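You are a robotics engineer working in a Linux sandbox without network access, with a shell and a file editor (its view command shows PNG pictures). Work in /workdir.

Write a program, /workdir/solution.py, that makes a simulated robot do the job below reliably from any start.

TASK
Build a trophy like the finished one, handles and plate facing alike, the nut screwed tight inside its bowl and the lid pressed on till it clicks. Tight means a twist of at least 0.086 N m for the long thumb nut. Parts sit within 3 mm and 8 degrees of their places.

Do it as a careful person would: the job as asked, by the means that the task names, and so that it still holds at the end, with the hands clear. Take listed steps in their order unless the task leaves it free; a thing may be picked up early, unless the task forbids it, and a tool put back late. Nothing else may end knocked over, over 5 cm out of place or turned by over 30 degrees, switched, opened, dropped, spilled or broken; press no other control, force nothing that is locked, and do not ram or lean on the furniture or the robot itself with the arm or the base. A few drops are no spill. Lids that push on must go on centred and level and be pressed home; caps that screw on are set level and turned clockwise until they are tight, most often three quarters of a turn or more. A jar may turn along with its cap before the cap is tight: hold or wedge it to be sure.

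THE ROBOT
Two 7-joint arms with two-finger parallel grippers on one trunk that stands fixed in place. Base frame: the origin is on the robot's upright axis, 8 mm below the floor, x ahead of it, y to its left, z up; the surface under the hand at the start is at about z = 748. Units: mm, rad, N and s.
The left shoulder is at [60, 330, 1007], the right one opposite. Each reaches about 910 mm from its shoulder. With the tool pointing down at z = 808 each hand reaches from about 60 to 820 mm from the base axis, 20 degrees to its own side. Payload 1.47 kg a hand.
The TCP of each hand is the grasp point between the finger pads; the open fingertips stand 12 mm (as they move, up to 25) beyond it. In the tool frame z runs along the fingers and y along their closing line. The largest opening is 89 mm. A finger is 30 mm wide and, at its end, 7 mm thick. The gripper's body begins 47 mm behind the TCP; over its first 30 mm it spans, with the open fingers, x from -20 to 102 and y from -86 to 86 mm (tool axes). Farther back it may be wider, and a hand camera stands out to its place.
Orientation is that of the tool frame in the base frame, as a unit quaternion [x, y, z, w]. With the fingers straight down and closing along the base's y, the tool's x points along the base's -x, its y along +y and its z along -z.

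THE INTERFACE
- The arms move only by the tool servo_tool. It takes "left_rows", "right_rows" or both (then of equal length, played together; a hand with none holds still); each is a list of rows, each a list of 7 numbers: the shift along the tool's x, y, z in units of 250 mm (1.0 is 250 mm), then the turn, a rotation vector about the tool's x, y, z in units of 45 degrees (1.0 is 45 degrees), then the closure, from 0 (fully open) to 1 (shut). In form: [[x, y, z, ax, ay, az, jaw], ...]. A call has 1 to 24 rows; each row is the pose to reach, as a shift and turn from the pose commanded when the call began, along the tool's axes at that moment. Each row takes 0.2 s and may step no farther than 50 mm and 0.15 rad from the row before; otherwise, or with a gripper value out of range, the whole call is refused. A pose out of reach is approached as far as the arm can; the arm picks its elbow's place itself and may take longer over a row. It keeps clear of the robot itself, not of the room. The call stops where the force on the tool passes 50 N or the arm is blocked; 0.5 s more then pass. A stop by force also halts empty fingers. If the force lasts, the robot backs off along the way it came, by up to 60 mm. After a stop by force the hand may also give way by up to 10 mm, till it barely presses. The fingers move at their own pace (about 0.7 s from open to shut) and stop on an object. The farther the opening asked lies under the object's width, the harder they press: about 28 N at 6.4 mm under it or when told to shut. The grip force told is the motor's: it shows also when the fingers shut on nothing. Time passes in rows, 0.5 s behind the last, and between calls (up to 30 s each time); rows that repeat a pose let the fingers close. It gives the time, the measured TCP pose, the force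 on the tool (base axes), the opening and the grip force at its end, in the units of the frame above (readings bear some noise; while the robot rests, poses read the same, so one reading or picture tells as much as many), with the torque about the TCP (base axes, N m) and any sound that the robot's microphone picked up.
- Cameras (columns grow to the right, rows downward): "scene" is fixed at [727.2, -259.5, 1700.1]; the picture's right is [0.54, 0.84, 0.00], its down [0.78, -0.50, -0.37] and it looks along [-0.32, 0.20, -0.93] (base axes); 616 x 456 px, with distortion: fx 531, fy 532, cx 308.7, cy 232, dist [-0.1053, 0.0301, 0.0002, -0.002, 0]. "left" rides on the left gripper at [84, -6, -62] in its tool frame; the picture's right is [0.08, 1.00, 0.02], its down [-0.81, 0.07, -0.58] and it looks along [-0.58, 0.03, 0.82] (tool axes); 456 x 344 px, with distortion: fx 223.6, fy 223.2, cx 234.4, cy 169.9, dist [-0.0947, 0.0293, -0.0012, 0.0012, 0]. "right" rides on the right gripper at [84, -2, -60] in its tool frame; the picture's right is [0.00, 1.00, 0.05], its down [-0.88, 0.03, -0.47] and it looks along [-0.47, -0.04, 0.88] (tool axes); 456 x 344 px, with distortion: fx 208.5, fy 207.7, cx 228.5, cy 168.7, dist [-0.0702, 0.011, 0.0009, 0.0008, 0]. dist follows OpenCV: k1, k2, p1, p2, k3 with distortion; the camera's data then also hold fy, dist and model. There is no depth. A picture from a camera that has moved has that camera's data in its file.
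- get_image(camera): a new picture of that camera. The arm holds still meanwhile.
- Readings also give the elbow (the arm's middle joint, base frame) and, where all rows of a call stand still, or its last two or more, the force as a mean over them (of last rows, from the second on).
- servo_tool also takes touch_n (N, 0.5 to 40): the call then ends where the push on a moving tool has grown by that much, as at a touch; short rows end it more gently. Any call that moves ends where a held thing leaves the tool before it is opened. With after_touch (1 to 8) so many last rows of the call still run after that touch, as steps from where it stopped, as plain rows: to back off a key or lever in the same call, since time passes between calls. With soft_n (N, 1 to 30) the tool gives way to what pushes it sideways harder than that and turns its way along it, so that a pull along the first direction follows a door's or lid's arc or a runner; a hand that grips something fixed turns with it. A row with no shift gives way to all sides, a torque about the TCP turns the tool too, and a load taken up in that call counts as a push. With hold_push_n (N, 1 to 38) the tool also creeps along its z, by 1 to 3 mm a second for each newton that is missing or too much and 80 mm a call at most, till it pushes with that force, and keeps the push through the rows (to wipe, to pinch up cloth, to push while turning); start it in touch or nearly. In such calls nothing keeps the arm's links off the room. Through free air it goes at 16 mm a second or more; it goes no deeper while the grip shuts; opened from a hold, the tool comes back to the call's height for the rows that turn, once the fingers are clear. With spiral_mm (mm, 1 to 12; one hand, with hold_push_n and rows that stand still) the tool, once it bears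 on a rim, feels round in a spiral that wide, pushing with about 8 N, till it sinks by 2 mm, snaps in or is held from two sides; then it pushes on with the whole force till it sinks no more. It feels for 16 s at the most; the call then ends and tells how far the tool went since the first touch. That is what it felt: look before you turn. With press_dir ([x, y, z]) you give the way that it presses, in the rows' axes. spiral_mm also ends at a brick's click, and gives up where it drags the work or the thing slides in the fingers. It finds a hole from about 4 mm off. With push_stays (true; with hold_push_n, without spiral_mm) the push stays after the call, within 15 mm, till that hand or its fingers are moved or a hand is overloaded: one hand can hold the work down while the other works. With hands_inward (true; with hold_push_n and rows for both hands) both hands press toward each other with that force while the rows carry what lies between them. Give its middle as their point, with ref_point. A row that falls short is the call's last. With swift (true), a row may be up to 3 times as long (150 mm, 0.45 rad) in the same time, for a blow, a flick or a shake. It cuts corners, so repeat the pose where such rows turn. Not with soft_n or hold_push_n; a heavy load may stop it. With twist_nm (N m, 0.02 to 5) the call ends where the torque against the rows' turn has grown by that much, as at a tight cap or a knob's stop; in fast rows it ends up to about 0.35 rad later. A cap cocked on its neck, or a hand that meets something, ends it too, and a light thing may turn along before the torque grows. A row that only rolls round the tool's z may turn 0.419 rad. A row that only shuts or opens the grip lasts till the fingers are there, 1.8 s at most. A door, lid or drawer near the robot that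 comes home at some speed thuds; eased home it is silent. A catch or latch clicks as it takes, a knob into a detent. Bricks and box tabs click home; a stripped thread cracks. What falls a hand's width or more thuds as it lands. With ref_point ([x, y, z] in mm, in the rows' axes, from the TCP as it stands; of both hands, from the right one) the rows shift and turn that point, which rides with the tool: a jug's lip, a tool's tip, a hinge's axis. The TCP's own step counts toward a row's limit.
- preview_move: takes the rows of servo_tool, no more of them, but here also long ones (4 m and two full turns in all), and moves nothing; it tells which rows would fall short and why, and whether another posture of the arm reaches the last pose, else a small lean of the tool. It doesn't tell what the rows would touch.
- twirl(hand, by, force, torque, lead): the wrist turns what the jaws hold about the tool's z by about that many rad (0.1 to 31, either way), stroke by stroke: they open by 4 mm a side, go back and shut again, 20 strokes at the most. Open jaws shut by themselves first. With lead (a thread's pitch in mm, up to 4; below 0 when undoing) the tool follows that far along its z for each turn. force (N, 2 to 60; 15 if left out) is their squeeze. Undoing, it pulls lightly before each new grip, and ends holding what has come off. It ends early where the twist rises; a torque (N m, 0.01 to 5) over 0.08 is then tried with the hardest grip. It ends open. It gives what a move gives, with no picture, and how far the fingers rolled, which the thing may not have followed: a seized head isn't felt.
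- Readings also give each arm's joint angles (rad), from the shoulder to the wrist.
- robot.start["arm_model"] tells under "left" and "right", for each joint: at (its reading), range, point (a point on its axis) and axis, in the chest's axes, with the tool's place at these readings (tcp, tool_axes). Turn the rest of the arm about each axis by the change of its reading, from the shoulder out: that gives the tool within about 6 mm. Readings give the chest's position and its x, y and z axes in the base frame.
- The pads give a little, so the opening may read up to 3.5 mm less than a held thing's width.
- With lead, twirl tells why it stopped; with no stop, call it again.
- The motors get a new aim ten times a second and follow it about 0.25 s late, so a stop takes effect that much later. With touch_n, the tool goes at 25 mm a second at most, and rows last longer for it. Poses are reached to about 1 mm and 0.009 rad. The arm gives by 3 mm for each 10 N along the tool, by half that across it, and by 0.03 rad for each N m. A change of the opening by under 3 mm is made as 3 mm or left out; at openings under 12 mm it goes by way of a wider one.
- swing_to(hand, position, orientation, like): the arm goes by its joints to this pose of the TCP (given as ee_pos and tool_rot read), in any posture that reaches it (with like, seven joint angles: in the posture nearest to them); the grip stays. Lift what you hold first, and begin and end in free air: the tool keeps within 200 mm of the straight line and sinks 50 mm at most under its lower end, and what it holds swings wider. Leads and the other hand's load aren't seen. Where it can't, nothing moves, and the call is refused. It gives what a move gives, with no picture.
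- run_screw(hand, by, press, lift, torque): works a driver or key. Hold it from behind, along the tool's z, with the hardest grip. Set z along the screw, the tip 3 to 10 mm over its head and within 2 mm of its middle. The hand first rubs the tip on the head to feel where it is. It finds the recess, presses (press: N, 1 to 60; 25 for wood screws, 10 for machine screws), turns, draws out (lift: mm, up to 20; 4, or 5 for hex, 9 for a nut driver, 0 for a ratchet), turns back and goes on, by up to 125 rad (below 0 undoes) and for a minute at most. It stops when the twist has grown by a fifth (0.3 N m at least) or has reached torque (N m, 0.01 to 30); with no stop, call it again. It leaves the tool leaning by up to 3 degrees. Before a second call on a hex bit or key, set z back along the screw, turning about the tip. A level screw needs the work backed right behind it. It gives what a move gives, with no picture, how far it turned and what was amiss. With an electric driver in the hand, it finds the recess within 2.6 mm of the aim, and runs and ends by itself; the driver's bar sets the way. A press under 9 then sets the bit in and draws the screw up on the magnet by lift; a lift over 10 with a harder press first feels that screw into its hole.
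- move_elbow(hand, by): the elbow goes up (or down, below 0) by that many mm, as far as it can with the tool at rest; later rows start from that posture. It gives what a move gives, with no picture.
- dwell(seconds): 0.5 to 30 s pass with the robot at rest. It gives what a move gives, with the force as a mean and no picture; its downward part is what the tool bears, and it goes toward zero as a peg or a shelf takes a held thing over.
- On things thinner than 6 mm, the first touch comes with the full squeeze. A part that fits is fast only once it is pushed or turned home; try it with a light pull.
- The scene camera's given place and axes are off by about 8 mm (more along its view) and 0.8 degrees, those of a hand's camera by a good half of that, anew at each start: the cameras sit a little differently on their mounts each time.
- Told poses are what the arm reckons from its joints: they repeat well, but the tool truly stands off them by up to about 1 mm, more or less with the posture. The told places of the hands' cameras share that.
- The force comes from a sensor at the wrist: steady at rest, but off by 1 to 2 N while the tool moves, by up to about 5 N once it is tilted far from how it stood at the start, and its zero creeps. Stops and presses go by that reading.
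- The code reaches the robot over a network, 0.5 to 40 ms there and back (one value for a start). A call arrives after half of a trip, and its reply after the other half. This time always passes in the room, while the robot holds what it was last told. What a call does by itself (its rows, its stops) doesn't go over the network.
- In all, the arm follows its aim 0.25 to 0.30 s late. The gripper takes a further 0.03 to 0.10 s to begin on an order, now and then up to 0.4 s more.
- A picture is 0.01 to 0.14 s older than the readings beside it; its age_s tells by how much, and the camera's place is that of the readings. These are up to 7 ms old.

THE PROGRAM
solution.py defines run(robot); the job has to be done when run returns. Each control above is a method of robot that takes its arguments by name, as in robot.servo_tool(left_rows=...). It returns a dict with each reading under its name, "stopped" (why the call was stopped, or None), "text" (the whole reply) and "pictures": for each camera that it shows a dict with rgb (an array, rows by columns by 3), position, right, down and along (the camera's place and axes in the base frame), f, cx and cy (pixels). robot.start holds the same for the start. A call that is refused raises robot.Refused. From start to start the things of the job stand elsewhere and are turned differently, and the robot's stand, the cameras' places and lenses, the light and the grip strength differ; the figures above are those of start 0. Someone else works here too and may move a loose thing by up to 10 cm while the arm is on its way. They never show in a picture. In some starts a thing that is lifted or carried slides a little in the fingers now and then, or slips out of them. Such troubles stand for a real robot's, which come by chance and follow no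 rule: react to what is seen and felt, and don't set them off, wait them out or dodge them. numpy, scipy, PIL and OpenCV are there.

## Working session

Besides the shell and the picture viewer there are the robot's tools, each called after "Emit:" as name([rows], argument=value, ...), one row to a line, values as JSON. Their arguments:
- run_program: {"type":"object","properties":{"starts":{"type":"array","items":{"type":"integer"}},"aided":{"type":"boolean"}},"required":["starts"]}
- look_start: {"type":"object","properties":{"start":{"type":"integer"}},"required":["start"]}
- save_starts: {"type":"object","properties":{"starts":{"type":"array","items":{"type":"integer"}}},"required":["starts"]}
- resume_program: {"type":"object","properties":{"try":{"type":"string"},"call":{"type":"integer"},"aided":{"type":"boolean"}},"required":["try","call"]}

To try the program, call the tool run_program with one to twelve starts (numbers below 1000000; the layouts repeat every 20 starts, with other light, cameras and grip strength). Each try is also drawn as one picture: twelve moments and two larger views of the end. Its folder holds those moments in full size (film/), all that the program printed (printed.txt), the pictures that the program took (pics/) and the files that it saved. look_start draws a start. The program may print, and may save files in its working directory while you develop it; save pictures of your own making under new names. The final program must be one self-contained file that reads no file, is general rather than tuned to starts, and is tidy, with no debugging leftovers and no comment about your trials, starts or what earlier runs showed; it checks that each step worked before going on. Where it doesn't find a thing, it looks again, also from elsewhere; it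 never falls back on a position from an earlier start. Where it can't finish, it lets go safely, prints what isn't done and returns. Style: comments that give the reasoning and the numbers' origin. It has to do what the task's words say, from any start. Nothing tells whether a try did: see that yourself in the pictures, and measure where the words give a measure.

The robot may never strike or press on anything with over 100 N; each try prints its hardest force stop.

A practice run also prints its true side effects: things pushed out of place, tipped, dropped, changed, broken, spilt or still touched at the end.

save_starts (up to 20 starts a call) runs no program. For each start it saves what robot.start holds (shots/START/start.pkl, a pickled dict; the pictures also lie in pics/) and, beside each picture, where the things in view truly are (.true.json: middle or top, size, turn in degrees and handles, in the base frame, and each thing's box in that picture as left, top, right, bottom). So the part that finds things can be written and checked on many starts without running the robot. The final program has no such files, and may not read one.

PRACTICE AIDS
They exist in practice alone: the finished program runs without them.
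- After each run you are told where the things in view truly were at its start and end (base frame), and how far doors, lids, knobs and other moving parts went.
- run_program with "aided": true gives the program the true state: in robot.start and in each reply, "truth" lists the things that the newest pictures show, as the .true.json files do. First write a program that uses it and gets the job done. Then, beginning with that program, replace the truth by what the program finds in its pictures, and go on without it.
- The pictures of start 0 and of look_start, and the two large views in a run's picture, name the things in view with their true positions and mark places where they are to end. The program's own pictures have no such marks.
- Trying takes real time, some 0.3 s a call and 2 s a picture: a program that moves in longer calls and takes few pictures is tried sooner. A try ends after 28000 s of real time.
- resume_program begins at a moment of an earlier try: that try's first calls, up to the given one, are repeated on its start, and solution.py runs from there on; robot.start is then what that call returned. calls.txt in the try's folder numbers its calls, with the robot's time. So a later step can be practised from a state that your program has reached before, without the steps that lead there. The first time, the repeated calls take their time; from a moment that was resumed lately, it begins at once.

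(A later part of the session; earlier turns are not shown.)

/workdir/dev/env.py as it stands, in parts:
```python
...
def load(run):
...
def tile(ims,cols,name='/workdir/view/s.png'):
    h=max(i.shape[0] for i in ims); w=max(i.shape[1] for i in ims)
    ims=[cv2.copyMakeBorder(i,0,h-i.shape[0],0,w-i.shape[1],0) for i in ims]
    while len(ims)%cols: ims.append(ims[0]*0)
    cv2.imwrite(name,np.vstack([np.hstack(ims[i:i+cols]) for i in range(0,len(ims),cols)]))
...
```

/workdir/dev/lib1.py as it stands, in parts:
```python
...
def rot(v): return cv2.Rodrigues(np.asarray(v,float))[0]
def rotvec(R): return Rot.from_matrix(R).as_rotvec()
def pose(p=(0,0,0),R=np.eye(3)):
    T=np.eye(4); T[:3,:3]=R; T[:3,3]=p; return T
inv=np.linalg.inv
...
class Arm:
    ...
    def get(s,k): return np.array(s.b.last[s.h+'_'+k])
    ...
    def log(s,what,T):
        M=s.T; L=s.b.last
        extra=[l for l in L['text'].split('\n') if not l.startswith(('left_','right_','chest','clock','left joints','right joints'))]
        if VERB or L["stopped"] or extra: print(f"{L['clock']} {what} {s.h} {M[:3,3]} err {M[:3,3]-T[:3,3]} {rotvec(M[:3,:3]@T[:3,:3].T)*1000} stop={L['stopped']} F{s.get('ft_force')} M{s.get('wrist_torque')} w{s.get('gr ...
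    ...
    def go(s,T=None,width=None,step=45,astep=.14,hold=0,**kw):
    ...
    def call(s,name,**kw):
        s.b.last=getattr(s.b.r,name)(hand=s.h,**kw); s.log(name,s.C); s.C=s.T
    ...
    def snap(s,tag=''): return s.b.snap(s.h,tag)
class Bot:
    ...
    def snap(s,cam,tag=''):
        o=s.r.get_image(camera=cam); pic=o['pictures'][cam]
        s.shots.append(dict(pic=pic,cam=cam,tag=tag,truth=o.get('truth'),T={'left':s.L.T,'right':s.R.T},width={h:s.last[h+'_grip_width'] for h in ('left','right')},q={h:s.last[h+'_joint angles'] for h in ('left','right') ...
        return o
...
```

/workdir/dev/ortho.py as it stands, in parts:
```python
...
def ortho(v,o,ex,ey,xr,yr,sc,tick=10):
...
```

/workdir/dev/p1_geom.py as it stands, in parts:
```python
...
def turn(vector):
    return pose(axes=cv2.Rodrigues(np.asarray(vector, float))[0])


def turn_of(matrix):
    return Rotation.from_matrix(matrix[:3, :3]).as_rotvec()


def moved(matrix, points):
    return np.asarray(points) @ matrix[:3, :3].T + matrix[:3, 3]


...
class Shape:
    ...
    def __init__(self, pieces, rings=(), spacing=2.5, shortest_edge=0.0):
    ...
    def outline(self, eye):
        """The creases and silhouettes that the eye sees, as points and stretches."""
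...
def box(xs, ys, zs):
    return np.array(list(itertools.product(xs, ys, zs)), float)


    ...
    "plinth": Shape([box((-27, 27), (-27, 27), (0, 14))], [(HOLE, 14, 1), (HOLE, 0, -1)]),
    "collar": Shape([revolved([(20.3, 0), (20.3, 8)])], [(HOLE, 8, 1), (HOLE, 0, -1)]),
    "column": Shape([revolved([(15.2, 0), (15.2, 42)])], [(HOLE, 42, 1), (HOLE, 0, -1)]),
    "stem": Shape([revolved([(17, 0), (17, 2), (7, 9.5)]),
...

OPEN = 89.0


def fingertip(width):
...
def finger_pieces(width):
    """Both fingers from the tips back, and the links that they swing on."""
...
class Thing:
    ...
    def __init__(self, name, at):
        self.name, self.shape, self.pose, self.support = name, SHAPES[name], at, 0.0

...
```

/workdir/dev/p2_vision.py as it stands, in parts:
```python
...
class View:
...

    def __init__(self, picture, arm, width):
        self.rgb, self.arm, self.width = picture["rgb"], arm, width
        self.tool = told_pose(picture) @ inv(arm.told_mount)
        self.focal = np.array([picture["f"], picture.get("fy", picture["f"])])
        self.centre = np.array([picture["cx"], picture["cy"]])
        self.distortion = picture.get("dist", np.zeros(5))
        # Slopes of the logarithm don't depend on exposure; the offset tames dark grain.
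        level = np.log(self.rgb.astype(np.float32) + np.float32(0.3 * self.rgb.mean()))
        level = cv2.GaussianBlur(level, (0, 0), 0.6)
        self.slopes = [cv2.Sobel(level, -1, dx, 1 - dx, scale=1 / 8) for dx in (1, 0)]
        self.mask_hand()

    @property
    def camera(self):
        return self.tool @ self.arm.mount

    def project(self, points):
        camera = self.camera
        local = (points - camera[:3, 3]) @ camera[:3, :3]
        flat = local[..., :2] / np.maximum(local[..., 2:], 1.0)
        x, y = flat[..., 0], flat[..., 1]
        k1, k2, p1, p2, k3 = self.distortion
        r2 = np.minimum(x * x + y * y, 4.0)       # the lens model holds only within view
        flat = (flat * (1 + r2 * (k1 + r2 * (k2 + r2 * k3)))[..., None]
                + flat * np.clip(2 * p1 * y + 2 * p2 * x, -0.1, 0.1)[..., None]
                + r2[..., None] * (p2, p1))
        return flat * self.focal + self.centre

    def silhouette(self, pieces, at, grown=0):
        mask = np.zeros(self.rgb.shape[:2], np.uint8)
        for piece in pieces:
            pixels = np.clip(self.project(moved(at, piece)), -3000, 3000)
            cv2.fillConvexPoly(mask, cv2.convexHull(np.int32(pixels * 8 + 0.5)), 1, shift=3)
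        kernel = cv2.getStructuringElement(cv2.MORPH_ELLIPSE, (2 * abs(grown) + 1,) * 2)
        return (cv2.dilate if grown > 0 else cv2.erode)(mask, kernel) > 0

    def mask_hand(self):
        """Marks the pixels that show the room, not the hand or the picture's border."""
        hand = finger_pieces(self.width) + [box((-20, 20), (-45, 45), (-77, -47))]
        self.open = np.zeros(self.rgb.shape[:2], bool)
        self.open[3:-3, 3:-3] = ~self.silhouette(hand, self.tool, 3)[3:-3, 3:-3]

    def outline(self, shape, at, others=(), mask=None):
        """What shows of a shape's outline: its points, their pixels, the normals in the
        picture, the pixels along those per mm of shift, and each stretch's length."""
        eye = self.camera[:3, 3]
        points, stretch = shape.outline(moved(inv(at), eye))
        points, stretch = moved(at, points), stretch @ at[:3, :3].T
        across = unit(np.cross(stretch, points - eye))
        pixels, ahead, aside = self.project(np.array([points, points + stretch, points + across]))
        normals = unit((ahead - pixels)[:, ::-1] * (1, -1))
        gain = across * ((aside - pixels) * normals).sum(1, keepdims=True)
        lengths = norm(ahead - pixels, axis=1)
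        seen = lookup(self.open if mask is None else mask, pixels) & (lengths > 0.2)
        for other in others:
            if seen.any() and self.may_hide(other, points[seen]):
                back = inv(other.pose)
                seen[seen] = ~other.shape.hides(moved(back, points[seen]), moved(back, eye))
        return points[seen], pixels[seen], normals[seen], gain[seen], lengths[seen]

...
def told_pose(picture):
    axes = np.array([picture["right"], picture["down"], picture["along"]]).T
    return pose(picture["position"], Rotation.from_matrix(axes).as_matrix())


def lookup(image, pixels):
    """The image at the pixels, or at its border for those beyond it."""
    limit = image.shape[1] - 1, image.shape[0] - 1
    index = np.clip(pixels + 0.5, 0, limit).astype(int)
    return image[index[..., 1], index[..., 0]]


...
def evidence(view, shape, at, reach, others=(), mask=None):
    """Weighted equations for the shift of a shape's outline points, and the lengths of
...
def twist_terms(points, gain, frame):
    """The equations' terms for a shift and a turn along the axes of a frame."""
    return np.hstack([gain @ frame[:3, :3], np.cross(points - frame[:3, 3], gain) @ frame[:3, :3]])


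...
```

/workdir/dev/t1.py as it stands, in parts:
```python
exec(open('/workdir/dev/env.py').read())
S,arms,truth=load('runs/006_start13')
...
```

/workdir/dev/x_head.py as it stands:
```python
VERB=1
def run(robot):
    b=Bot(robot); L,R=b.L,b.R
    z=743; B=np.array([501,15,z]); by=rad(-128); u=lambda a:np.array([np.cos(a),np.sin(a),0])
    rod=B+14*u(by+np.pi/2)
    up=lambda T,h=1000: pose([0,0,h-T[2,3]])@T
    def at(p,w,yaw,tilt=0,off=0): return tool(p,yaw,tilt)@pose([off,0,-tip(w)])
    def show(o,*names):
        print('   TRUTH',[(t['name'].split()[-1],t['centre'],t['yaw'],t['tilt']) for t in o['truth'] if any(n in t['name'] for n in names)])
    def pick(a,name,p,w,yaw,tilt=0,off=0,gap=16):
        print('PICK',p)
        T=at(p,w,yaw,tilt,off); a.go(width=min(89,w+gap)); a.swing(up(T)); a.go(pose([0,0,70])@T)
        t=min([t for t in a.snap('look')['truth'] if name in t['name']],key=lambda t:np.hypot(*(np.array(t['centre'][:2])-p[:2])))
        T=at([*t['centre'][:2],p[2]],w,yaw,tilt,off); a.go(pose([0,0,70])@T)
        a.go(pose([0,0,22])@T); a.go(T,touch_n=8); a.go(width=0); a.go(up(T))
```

View /workdir/view/s.png

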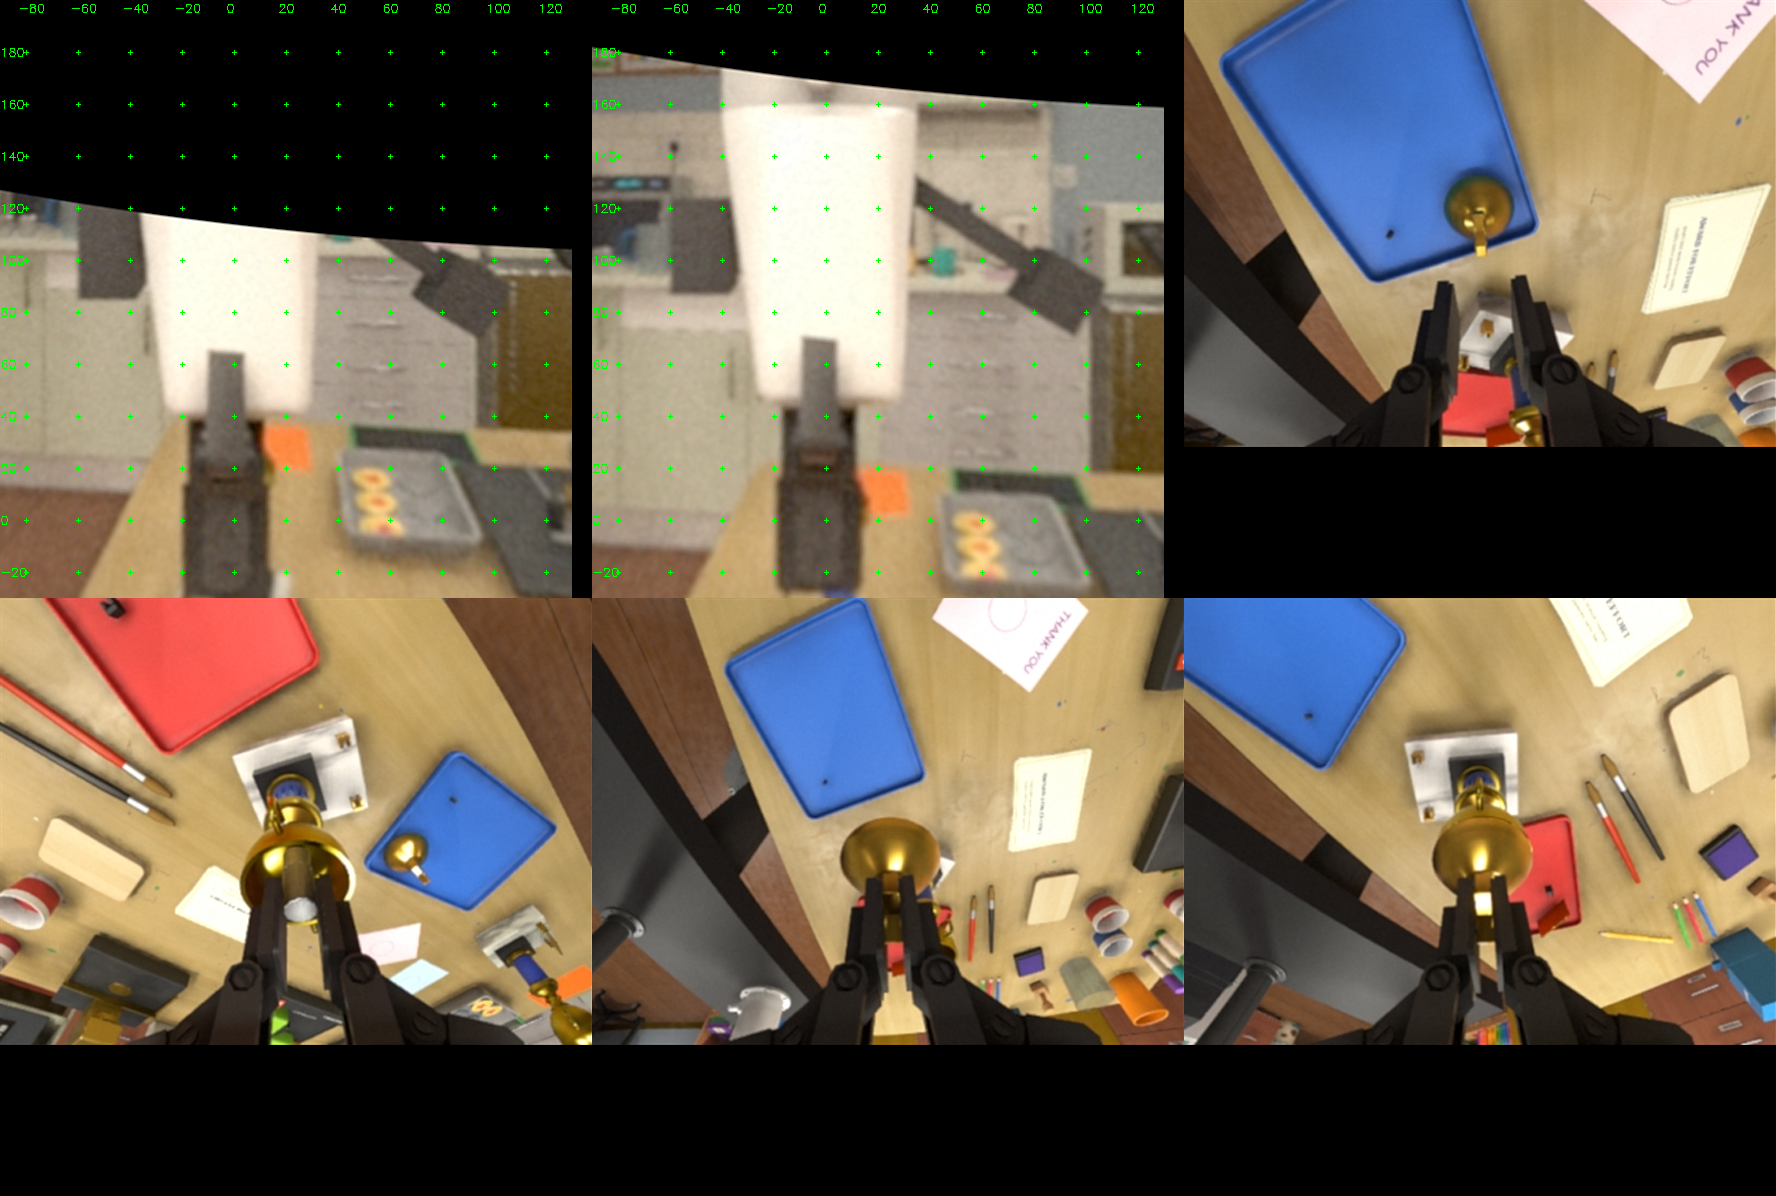

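```bash
cd /workdir
cat dev/lib1.py dev/x_head.py > solution.py; cat >> solution.py <<'E'
    L.go(L.C@pose(R=rot([0,0,-1.5])),astep=.4)
    for tw in (.05,.08,.10,.13,.16,.2,.25,.3):
        L.go(width=0)
        C=L.C
        o=L.go(L.C@pose(R=rot([0,0,.6])),astep=.03,twist_nm=tw); print('TW',tw,'turned',rotvec((inv(C)@L.T)[:3,:3])[2].round(3),o['stopped'],L.get('wrist_torque'),[l for l in o['text'].split('\n') if 'heard' in l])
        L.go(width=26); show(L.snap('tw'),'nut','bowl','base','plinth'); L.go(C)
    for tw in (.05,.08,.10,.13,.16,.2,.25,.3):
        L.go(width=0)
        C=L.C
        o=L.go(L.C@pose(R=rot([0,0,-.6])),astep=.03,twist_nm=tw); print('UNDO',tw,'turned',rotvec((inv(C)@L.T)[:3,:3])[2].round(3),o['stopped'],L.get('wrist_torque'))
        L.go(width=26); show(L.snap('tw'),'nut','bowl','base','plinth'); L.go(C)
        if not o['stopped']: break
VERB=0
Arm.log=lambda *a:None
E
```

```text
(no output)
```

Emit:
resume_program(try="011_start14", call=129, aided=true)

```text
start 14: the program ran to its end; ended at 378 s after 71 calls; force stops 0; side effects: none; picture: runs/013_start14/film.png
truly, at the start (base frame, mm): marble trophy base middle [501.0, 15.0, 817.0], turned -128.0 degrees; trophy plate middle [442.0, -238.0, 763.0], turned 13.0 degrees; trophy plinth middle [488.0, -148.0, 754.0], turned -154.0 degrees; trophy collar middle [415.0, -74.0, 751.0], turned 51.0 degrees; trophy column middle [376.0, -163.0, 768.0], turned 25.0 degrees; trophy collar middle [406.0, 315.0, 751.0], turned -26.0 degrees; trophy stem middle [429.0, 233.0, 759.0], turned -30.0 degrees; trophy bowl middle [479.0, 270.0, 765.0], turned 134.0 degrees; long thumb nut middle [430.0, 190.0, 767.0], turned -11.0 degrees; star lid middle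 [509.0, 178.0, 777.0], turned -100.0 degrees; red trophy parts tray middle [437.0, -162.0, 752.0], turned -117.0 degrees; blue trophy parts tray middle [459.0, 239.0, 750.0], turned -83.0 degrees; paint brush middle [587.0, -186.0, 748.0], turned 83.0 degrees; paint brush middle [626.0, -170.0, 748.0], turned 88.0 degrees; blunt pencil middle [516.0, -416.0, 747.0], turned 124.0 degrees; wooden door plaque middle [738.0, -139.0, 749.0], turned 83.0 degrees
truly, at the end (base frame, mm): marble trophy base middle [501.0, 16.0, 817.0], turned -128.0 degrees; trophy plate middle [442.0, -238.0, 763.0], turned 13.0 degrees; trophy plinth middle [512.0, 7.0, 780.0], turned -128.0 degrees; trophy collar middle [513.0, 7.0, 791.0], turned 74.0 degrees; trophy column middle [513.0, 7.0, 816.0], turned 24.0 degrees; trophy collar middle [513.0, 7.0, 841.0], turned 55.0 degrees; trophy stem middle [513.0, 7.0, 857.0], turned -27.0 degrees; trophy bowl middle [513.0, 7.0, 887.0], turned -130.0 degrees; long thumb nut middle [512.0, 7.0, 900.0], turned -18.0 degrees; star lid middle [509.0, 178.0, 777.0], turned -100.0 degrees; red trophy parts tray middle [437.0, -162.0, 752.0], turned -117.0 degrees; paint brush middle [587.0, -186.0, 748.0], turned 83.0 degrees; paint brush middle [626.0, -170.0, 748.0], turned 88.0 degrees; award card middle [721.0, 61.0, 745.0], turned -93.0 degrees; award card middle [721.0, 61.0, 744.0], turned -95.0 degrees; award card middle [721.0, 61.0, 743.0], turned -97.0 degrees
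.0, 16.0, 817.0], -128.0, 0), ('plinth', [512.0, 7.0, 780.0], -128.0, 0), ('bowl', [512.0, 6.0, 887.0], -130.0, 0), ('nut', [512.0, 7.0, 900.0], -18.0, 0)]
TW 0.25 turned 0.595 None [-0.06  0.02  0.08] []
   TRUTH [('base', [501.0, 16.0, 817.0], -128.0, 0), ('plinth', [512.0, 7.0, 780.0], -128.0, 0), ('bowl', [512.0, 6.0, 887.0], -131.0, 0), ('nut', [512.0, 7.0, 900.0], -20.0, 0)]
TW 0.3 turned 0.593 None [-0.07  0.07  0.08] []
   TRUTH [('base', [501.0, 16.0, 817.0], -128.0, 0), ('plinth', [512.0, 7.0, 780.0], -128.0, 0), ('bowl', [512.0, 6.0, 887.0], -132.0, 0), ('nut', [512.0, 7.0, 900.0], -21.0, 0)]
UNDO 0.05 turned -0.01 stopped in row 2 (left hand): the torque grew by the amount asked; the commanded pose is now the measured one [-0.1   0.04  0.09]
   TRUTH [('base', [501.0, 16.0, 817.0], -128.0, 0), ('plinth', [512.0, 7.0, 780.0], -128.0, 0), ('bowl', [512.0, 6.0, 887.0], -132.0, 0), ('nut', [512.0, 7.0, 900.0], -21.0, 0)]
UNDO 0.08 turned -0.008 stopped in row 2 (left hand): the torque grew by the amount asked; the commanded pose is now the measured one [-0.07  0.02  0.07]
   TRUTH [('base', [501.0, 16.0, 817.0], -128.0, 0), ('plinth', [512.0, 7.0, 780.0], -128.0, 0), ('bowl', [512.0, 6.0, 887.0], -132.0, 0), ('nut', [512.0, 7.0, 900.0], -21.0, 0)]
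UNDO 0.1 turned -0.021 stopped in row 3 (left hand): the torque grew by the amount asked; the commanded pose is now the measured one [-0.1   0.01  0.08]
   TRUTH [('base', [501.0, 16.0, 817.0], -128.0, 0), ('plinth', [512.0, 7.0, 780.0], -128.0, 0), ('bowl', [513.0, 7.0, 887.0], -132.0, 0), ('nut', [512.0, 7.0, 900.0], -21.0, 0)]
UNDO 0.13 turned -0.01 stopped in row 3 (left hand): the torque grew by the amount asked; the commanded pose is now the measured one [-0.14  0.03  0.1 ]
   TRUTH [('base', [501.0, 16.0, 817.0], -128.0, 0), ('plinth', [512.0, 7.0, 780.0], -128.0, 0), ('bowl', [513.0, 7.0, 887.0], -132.0, 0), ('nut', [512.0, 7.0, 900.0], -21.0, 0)]
UNDO 0.16 turned -0.045 stopped in row 3 (left hand): the torque grew by the amount asked; the commanded pose is now the measured one [-0.08  0.02  0.08]
   TRUTH [('base', [501.0, 16.0, 817.0], -128.0, 0), ('plinth', [512.0, 7.0, 780.0], -128.0, 0), ('bowl', [513.0, 7.0, 887.0], -132.0, 0), ('nut', [512.0, 7.0, 900.0], -20.0, 0)]
UNDO 0.2 turned -0.594 None [-0.18  0.05 -0.06]
   TRUTH [('base', [501.0, 16.0, 817.0], -128.0, 0), ('plinth', [512.0, 7.0, 780.0], -128.0, 0), ('bowl', [513.0, 7.0, 887.0], -130.0, 0), ('nut', [512.0, 7.0, 900.0], -18.0, 0)]
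```

```bash
cd /workdir && sed -E 's/\[[0-9.]+, [0-9.]+, [0-9.]+\], //g; s/stopped in.*one/STOP/' runs/013_start14/printed.txt | head -14
```

```text
TW 0.05 turned 0.003 STOP [-0.05  0.06 -0.07] []
   TRUTH [('base', -128.0, 0), ('plinth', -128.0, 0), ('bowl', -128.0, 0), ('nut', -15.0, 0)]
TW 0.08 turned 0.012 STOP [-0.06  0.04 -0.09] []
   TRUTH [('base', -128.0, 0), ('plinth', -128.0, 0), ('bowl', -128.0, 0), ('nut', -15.0, 0)]
TW 0.1 turned 0.003 STOP [-0.1   0.08 -0.1 ] []
   TRUTH [('base', -128.0, 0), ('plinth', -128.0, 0), ('bowl', -128.0, 0), ('nut', -15.0, 0)]
TW 0.13 turned 0.031 STOP [-0.07  0.08 -0.07] []
   TRUTH [('base', -128.0, 0), ('plinth', -128.0, 0), ('bowl', -128.0, 0), ('nut', -16.0, 0)]
TW 0.16 turned 0.029 STOP [-0.06  0.03 -0.01] []
   TRUTH [('base', -128.0, 0), ('plinth', -128.0, 0), ('bowl', -128.0, 0), ('nut', -16.0, 0)]
TW 0.2 turned 0.593 None [-0.06  0.02  0.13] []
   TRUTH [('base', -128.0, 0), ('plinth', -128.0, 0), ('bowl', -130.0, 0), ('nut', -18.0, 0)]
TW 0.25 turned 0.595 None [-0.06  0.02  0.08] []
   TRUTH [('base', -128.0, 0), ('plinth', -128.0, 0), ('bowl', -131.0, 0), ('nut', -20.0, 0)]
```

```bash
cd /workdir && cat dev/lib1.py dev/x_head.py > solution.py; cat >> solution.py <<'E'
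    yaws=lambda: [t['yaw'] for t in L.snap()['truth'] if any(n in t['name'] for n in ('nut','bowl','base'))]
    tz=lambda: float(L.get('wrist_torque')[2])
    L.go(L.C@pose(R=rot([0,0,-1.5])),astep=.4); print('zero',tz())
    for k in range(8):
        L.go(width=0); r=[tz(),float(L.get('grip_width'))]
        for j in range(3): L.go(L.C@pose(R=rot([0,0,.03]))); r.append(tz())
        L.go(width=26); print(k,r,yaws())
    L.go(width=0); r=[]
    for j in range(20): L.go(L.C@pose(R=rot([0,0,.04]))); r.append(tz())
    print(r,yaws()); L.go(width=26)
    for t in (.15,.2):
        L.call('twirl',by=3,force=60,torque=t,lead=1.0); print(t,b.last['text'].split('\n')[-4:],yaws())
VERB=0
Arm.log=lambda *a:None
E
```

```text
(no output)
```

Emit:
resume_program(try="011_start14", call=129, aided=true)

```text
start 14: the program ran to its end; ended at 386 s after 76 calls; force stops 0; side effects: none; picture: runs/014_start14/film.png
truly, at the start (base frame, mm): marble trophy base middle [501.0, 15.0, 817.0], turned -128.0 degrees; trophy plate middle [442.0, -238.0, 763.0], turned 13.0 degrees; trophy plinth middle [488.0, -148.0, 754.0], turned -154.0 degrees; trophy collar middle [415.0, -74.0, 751.0], turned 51.0 degrees; trophy column middle [376.0, -163.0, 768.0], turned 25.0 degrees; trophy collar middle [406.0, 315.0, 751.0], turned -26.0 degrees; trophy stem middle [429.0, 233.0, 759.0], turned -30.0 degrees; trophy bowl middle [479.0, 270.0, 765.0], turned 134.0 degrees; long thumb nut middle [430.0, 190.0, 767.0], turned -11.0 degrees; star lid middle [509.0, 178.0, 777.0], turned -100.0 degrees; red trophy parts tray middle [437.0, -162.0, 752.0], turned -117.0 degrees; blue trophy parts tray middle [459.0, 239.0, 750.0], turned -83.0 degrees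; paint brush middle [587.0, -186.0, 748.0], turned 83.0 degrees; paint brush middle [626.0, -170.0, 748.0], turned 88.0 degrees; blunt pencil middle [516.0, -416.0, 747.0], turned 124.0 degrees; wooden door plaque middle [738.0, -139.0, 749.0], turned 83.0 degrees
truly, at the end (base frame, mm): marble trophy base middle [501.0, 15.0, 817.0], turned -129.0 degrees; trophy plate middle [442.0, -238.0, 763.0], turned 13.0 degrees; trophy plinth middle [511.0, 6.0, 780.0], turned -128.0 degrees; trophy collar middle [512.0, 6.0, 791.0], turned 74.0 degrees; trophy column middle [512.0, 6.0, 816.0], turned 23.0 degrees; trophy collar middle [512.0, 6.0, 841.0], turned 53.0 degrees; trophy stem middle [512.0, 6.0, 857.0], turned -30.0 degrees; trophy bowl middle [512.0, 6.0, 887.0], turned -135.0 degrees; long thumb nut middle [512.0, 6.0, 900.0], turned -24.0 degrees; star lid middle [509.0, 178.0, 777.0], turned -100.0 degrees; red trophy parts tray middle [437.0, -162.0, 752.0], turned -117.0 degrees; paint brush middle [587.0, -186.0, 748.0], turned 83.0 degrees; paint brush middle [626.0, -170.0, 748.0], turned 88.0 degrees; award card middle [721.0, 61.0, 745.0], turned -93.0 degrees; blue trophy parts tray middle [459.0, 239.0, 750.0], turned -83.0 degrees; wooden door plaque middle [738.0, -139.0, 749.0], turned 83.0 degrees
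zero 0.0
0 [-0.03, 15.9, 0.15, 0.1, 0.08] [-128.0, -128.0, -16.0]
1 [-0.01, 15.9, 0.12, 0.1, 0.1] [-128.0, -129.0, -17.0]
2 [-0.01, 15.9, 0.06, 0.1, 0.11] [-128.0, -129.0, -17.0]
3 [0.02, 15.6, 0.11, 0.09, 0.13] [-128.0, -130.0, -18.0]
4 [-0.04, 15.9, 0.11, 0.06, 0.07] [-128.0, -130.0, -18.0]
5 [-0.01, 15.9, 0.09, 0.08, 0.07] [-128.0, -130.0, -18.0]
6 [0.0, 15.9, 0.09, 0.1, 0.07] [-128.0, -131.0, -19.0]
7 [-0.01, 15.6, 0.13, 0.12, 0.15] [-128.0, -131.0, -19.0]
[0.12, 0.11, 0.09, 0.06, 0.07, 0.09, 0.09, 0.16, 0.12, 0.09, 0.08, 0.1, 0.08, 0.09, 0.1, 0.12, 0.13, 0.11, 0.09, 0.07] [-128.0, -133.0, -22.0]
0.15 ['chest axes: [[1.0, 0.0, 0.0], [0.0, 1.0, 0.0], [0.0, 0.0, 1.0]]', 'fingers rolled: 0.017', 'strokes: 2', 'stopped: the twist at the wrist rose to the torque asked for'] [-128.0, -133.0, -22.0]
0.2 ['chest position: [0.0, 0.1, 1007.0]', 'chest axes: [[1.0, 0.0, 0.0], [0.0, 1.0, 0.0], [0.0, 0.0, 1.0]]', 'fingers rolled: 3.002', 'strokes: 2'] [-129.0, -135.0, -24.0]
```

```bash
cd /workdir
python - <<'E'
import json,glob,numpy as np
job=lambda n:('troph' in n and 'finished' not in n) or 'thumb nut' in n or 'star lid' in n
for s in range(20):
    seen={}
    for f in glob.glob(f'shots/{s}/**/*.true.json',recursive=True):
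        d=json.load(open(f))
        for t in (d if isinstance(d,list) else d.get('things',d)):
            if 'centre' in t: seen[(t['name'],tuple(t['centre']))]=t
    T=list(seen.values()); z=min(t['foot_top_z'][0] for t in T if job(t['name']))
    out=[]
    for t in T:
        if job(t['name']) or t['foot_top_z'][1]-z<30: continue
        a=np.radians(t.get('yaw',0)); R=np.array([[np.cos(a),np.sin(a)],[-np.sin(a),np.cos(a)]])
        d,n=min((np.linalg.norm(np.maximum(abs(R@(np.array(p['centre'][:2])-t['centre'][:2]))-np.array(t['size'][:2])/2,0)),p['name'].split()[-1]) for p in T if job(p['name']) and 'tray' not in p['name'])
        if d<190 or (t['centre'][0]<480 and abs(t['centre'][1])<650): out.append(f"{t['name']} h{t['foot_top_z'][1]-z:.0f} @{t['centre'][0]:.0f},{t['centre'][1]:.0f} {n} {d:.0f}")
    print(s,max(t['foot_top_z'][1]-z for t in T if 'finished' not in t['name'] and not job(t['name'])),out)
E
grep -A4 "PICK \[376" runs/010_start14/printed.txt | cut -c1-60
```

```text
0 11.0 []
1 11.0 []
2 11.0 ['finished trophy h218 @443,509 collar 168']
3 11.0 ['finished trophy h218 @638,430 plinth 145']
4 15.0 []
5 11.0 []
6 11.0 ['finished trophy h218 @690,268 plinth 120']
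PICK [376, -163, 781]
50.6 go right [ 511.6    6.2 1000.1] err [-0.43 -0.18  0.1 ]
52.2 swing right [ 376.2 -163.5 1000.4] err [ 0.2 -0.5  0.4]
53.5 go right [ 375.8 -163.3  875.9] err [-0.2  -0.3   0.33]
54.3 go right [ 375.9 -163.5  876. ] err [-0.1  -0.5   0.43]Traceback (most recent call last):
  File "<stdin>", line 16, in <module>
ValueError: max() iterable argument is empty
```

```bash
cd /workdir && cat > dev/t2.py <<'E'
exec(open('/workdir/dev/env.py').read())
ims=[]
for r in sorted(glob.glob('runs/008_*')):
    S,arms,truth=load(r); z=[t for t in truth if t.name=='base'][0].pose[2,3]
    G=np.stack(np.broadcast_arrays(np.arange(950,150,-2.7)[:,None],np.arange(800,-800,-2.7)[None],z),-1)
    st=[]
    for s in S[1:]:
        v=s['v']; p=v.project(G); im=lookup(v.rgb,p).astype(np.float32); im[~lookup(v.open,p)]=np.nan; st.append(im)
    im=np.nan_to_num(np.nanmedian(st,0)).astype(np.uint8)[:,:,::-1].copy(); cv2.putText(im,r[-2:],(5,20),0,.7,(0,255,0),2); ims.append(im)
tile(ims,3)
E
python dev/t2.py 2>/dev/null
```

```text
(no output)
```

View /workdir/view/s.png

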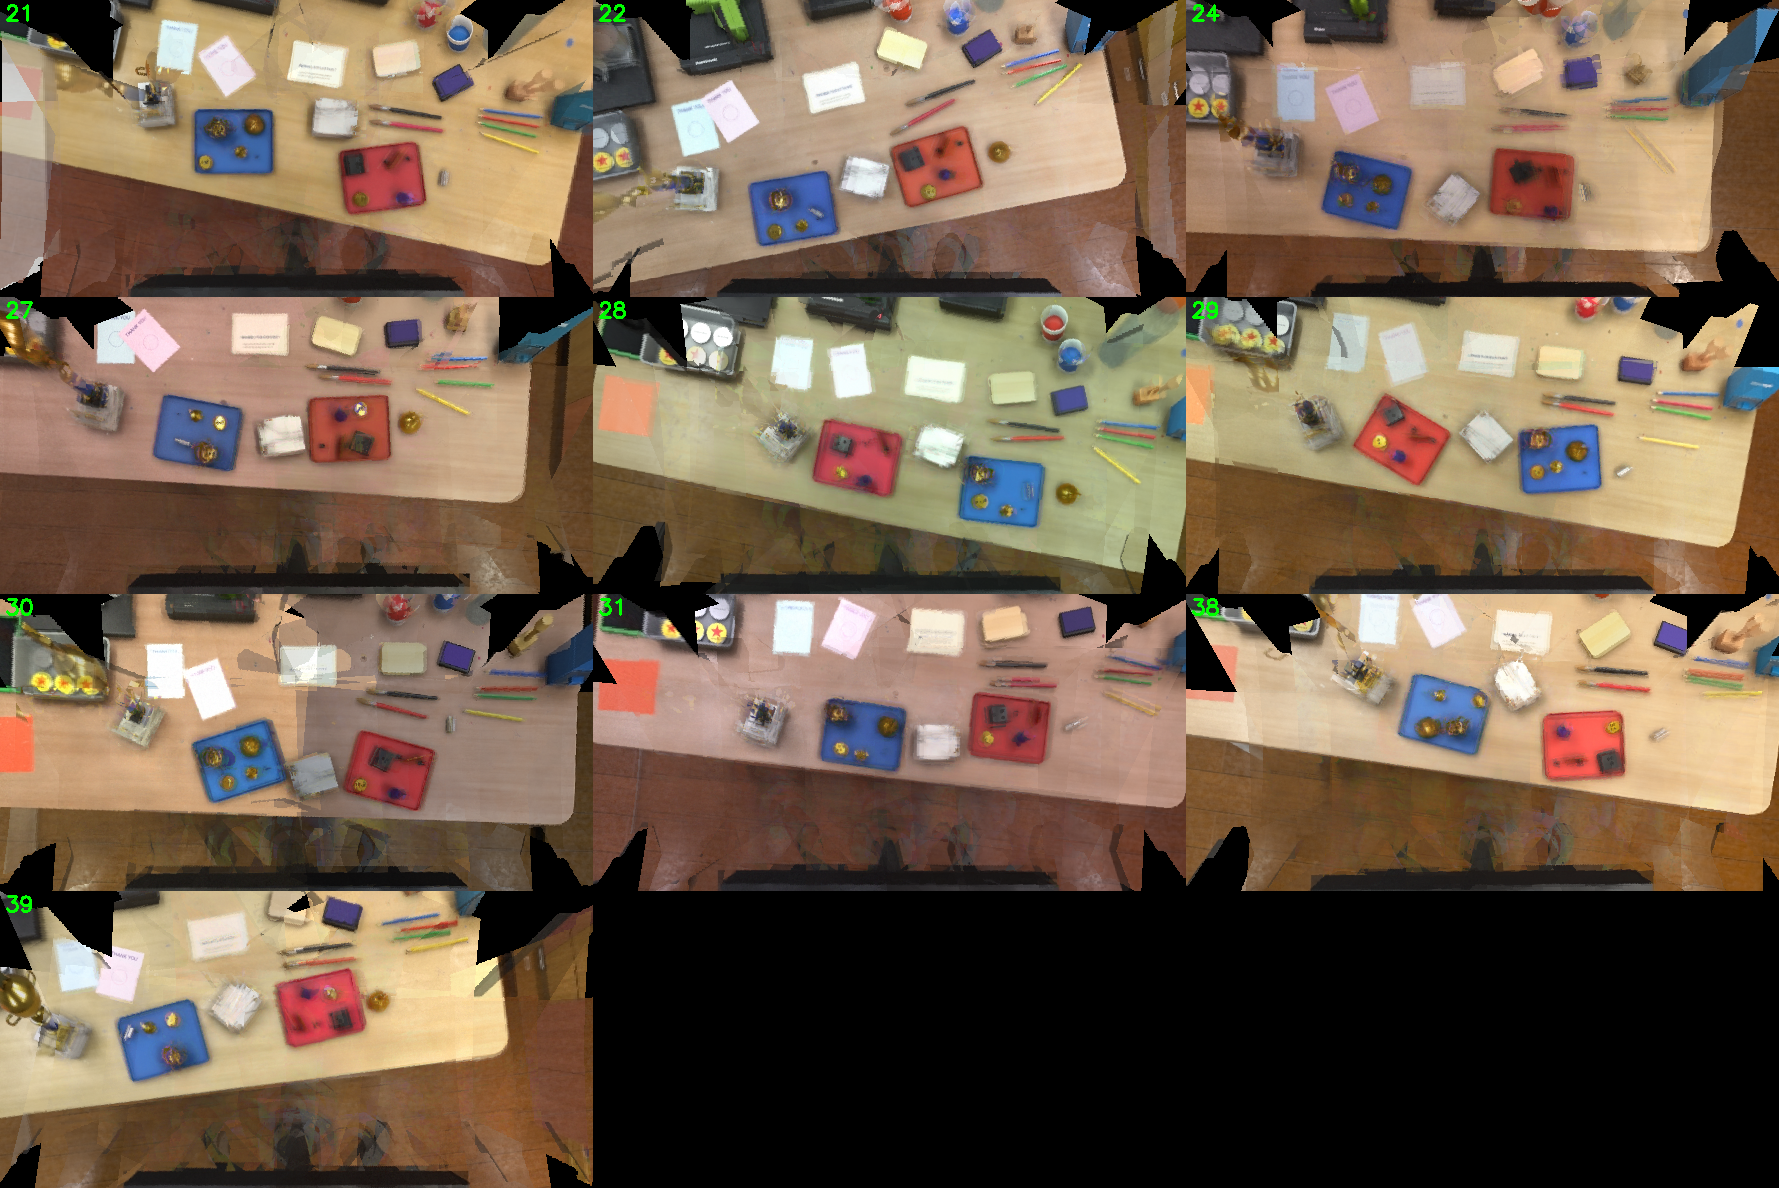

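```bash
cd /workdir
python - <<'E'
s=open('dev/p2_vision.py').read()
a=s.index('    def __init__(self, picture'); b=s.index('    def silhouette')
s=s[:a]+'''    def __init__(self, picture, arm, width):
        self.arm, self.width = arm, width
        self.tool = told_pose(picture) @ inv(arm.told_mount)
        lens = np.array([[picture["f"], 0, picture["cx"]],
                         [0, picture.get("fy", picture["f"]), picture["cy"]], [0, 0, 1]])
        # Undoing the distortion spreads the picture, so it gets a margin of 20 pixels.
        self.lens = lens + np.outer((20, 20, 0), Z)
        rows, columns = picture["rgb"].shape[:2]
        u, v = cv2.initUndistortRectifyMap(lens, np.array(picture.get("dist", [0.0] * 5)), None,
                                           self.lens, (columns + 40, rows + 40), cv2.CV_32F)
        self.rgb = cv2.remap(picture["rgb"], u, v, cv2.INTER_CUBIC, None, cv2.BORDER_REPLICATE)
        # Slopes of the logarithm don't depend on exposure; the offset tames dark grain.
        level = np.log(self.rgb.astype(np.float32) + np.float32(0.3 * self.rgb.mean()))
        self.level = cv2.GaussianBlur(level, (0, 0), 0.6)
        self.slopes = [cv2.Sobel(self.level, -1, dx, 1 - dx, scale=1 / 8) for dx in (1, 0)]
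        self.framed = (u > 2) & (u < columns - 3) & (v > 2) & (v < rows - 3)
        self.framed[[0, -1]] = self.framed[:, [0, -1]] = False
        hand = finger_pieces(width) + [PALM]
        self.open = self.framed & ~self.silhouette(hand, self.tool, 3)     # shows the room

    @property
    def camera(self):
        return self.tool @ self.arm.mount

    @property
    def matrix(self):
        return self.lens @ inv(self.camera)[:3]

    def project(self, points):
        rays = moved(self.matrix, points)
        return rays[..., :2] / np.maximum(rays[..., 2:], 1.0)

'''+s[b:]
a=s.index('    def mask_hand'); b=s.index('    def outline(self, shape')
s=s[:a]+s[b:]
open('dev/p2_vision.py','w').write(s)
s=open('dev/p1_geom.py').read()
s=s.replace("OPEN = 89.0\n","OPEN = 89.0\nPALM = box((-25, 25), (-45, 45), (-77, -47))\n").replace('(20.3, 0), (20.3, 8)','(20, 0), (20, 8)').replace('(15.2, 0), (15.2, 42)','(15, 0), (15, 42)')
open('dev/p1_geom.py','w').write(s)
E
cat >> dev/env.py <<'E'
def true_cal(S,arms,truth,names=('base','plinth','column','collar','bowl','plate'),verbose=False):
    "mounts from the true places"
    T=[t for t in truth if t.name in names]
    for h,a in arms.items():
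        V=[s['v'] for s in S if s['cam']==h and s['tag']=='cal']
        if not V: continue
        for reach in (6,5,4,3,2,2,1.5):
            A=[];B=[]
            for v in V:
                for t in T:
                    p,g,o,l=evidence(v,t.shape,t.pose,reach); A.append(-twist_terms(p,g,v.camera)); B.append(o)
            A=np.vstack(A);B=np.concatenate(B); x=np.linalg.solve(A.T@A+np.diag(1/np.square([4]*3+[.01]*3)),A.T@B)
            a.mount=a.mount@pose(x[:3])@turn(x[3:])
        D=inv(a.told_mount)@a.mount
        if verbose: print(h,D[:3,3],np.degrees(turn_of(D)))
E
cat > dev/t2.py <<'E'
exec(open('/workdir/dev/env.py').read())
from ortho import ortho
S,arms,truth=load('runs/006_start13'); S0,a0,t0=load('runs/005_start13'); true_cal(S0,a0,t0,verbose=True)
for h in arms: arms[h].mount=arms[h].told_mount@inv(a0[h].told_mount)@a0[h].mount
ims=[]
for n,H,idx in (('red tray',18,(34,35,36)),('blue tray',14,(12,14,16))):
    t=[t for t in truth if t.name==n][0]
    for i in idx:
        print(i,moved(inv(t.pose),S[i]['v'].camera[:3,3]))
        ims.append(ortho(S[i]['v'],moved(t.pose,H*Z),t.pose[:3,0],t.pose[:3,1],(-115,115),(-95,95),2.8,20))
tile(ims,3)
E
python dev/t2.py
```

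```text
left [ 1.59 -1.17  0.26] [-0.19 -0.19 -0.49]
right [-0.11  3.97  3.41] [ 0.24 -0.14  0.42]
34 [ 32.49 -40.79 148.76]
35 [102.23 113.73 149.84]
36 [-41.86  25.15 170.29]
12 [ 93.66 -15.85 145.15]
14 [-46.66  50.99 168.35]
16 [ 39.8   31.63 188.15]
```

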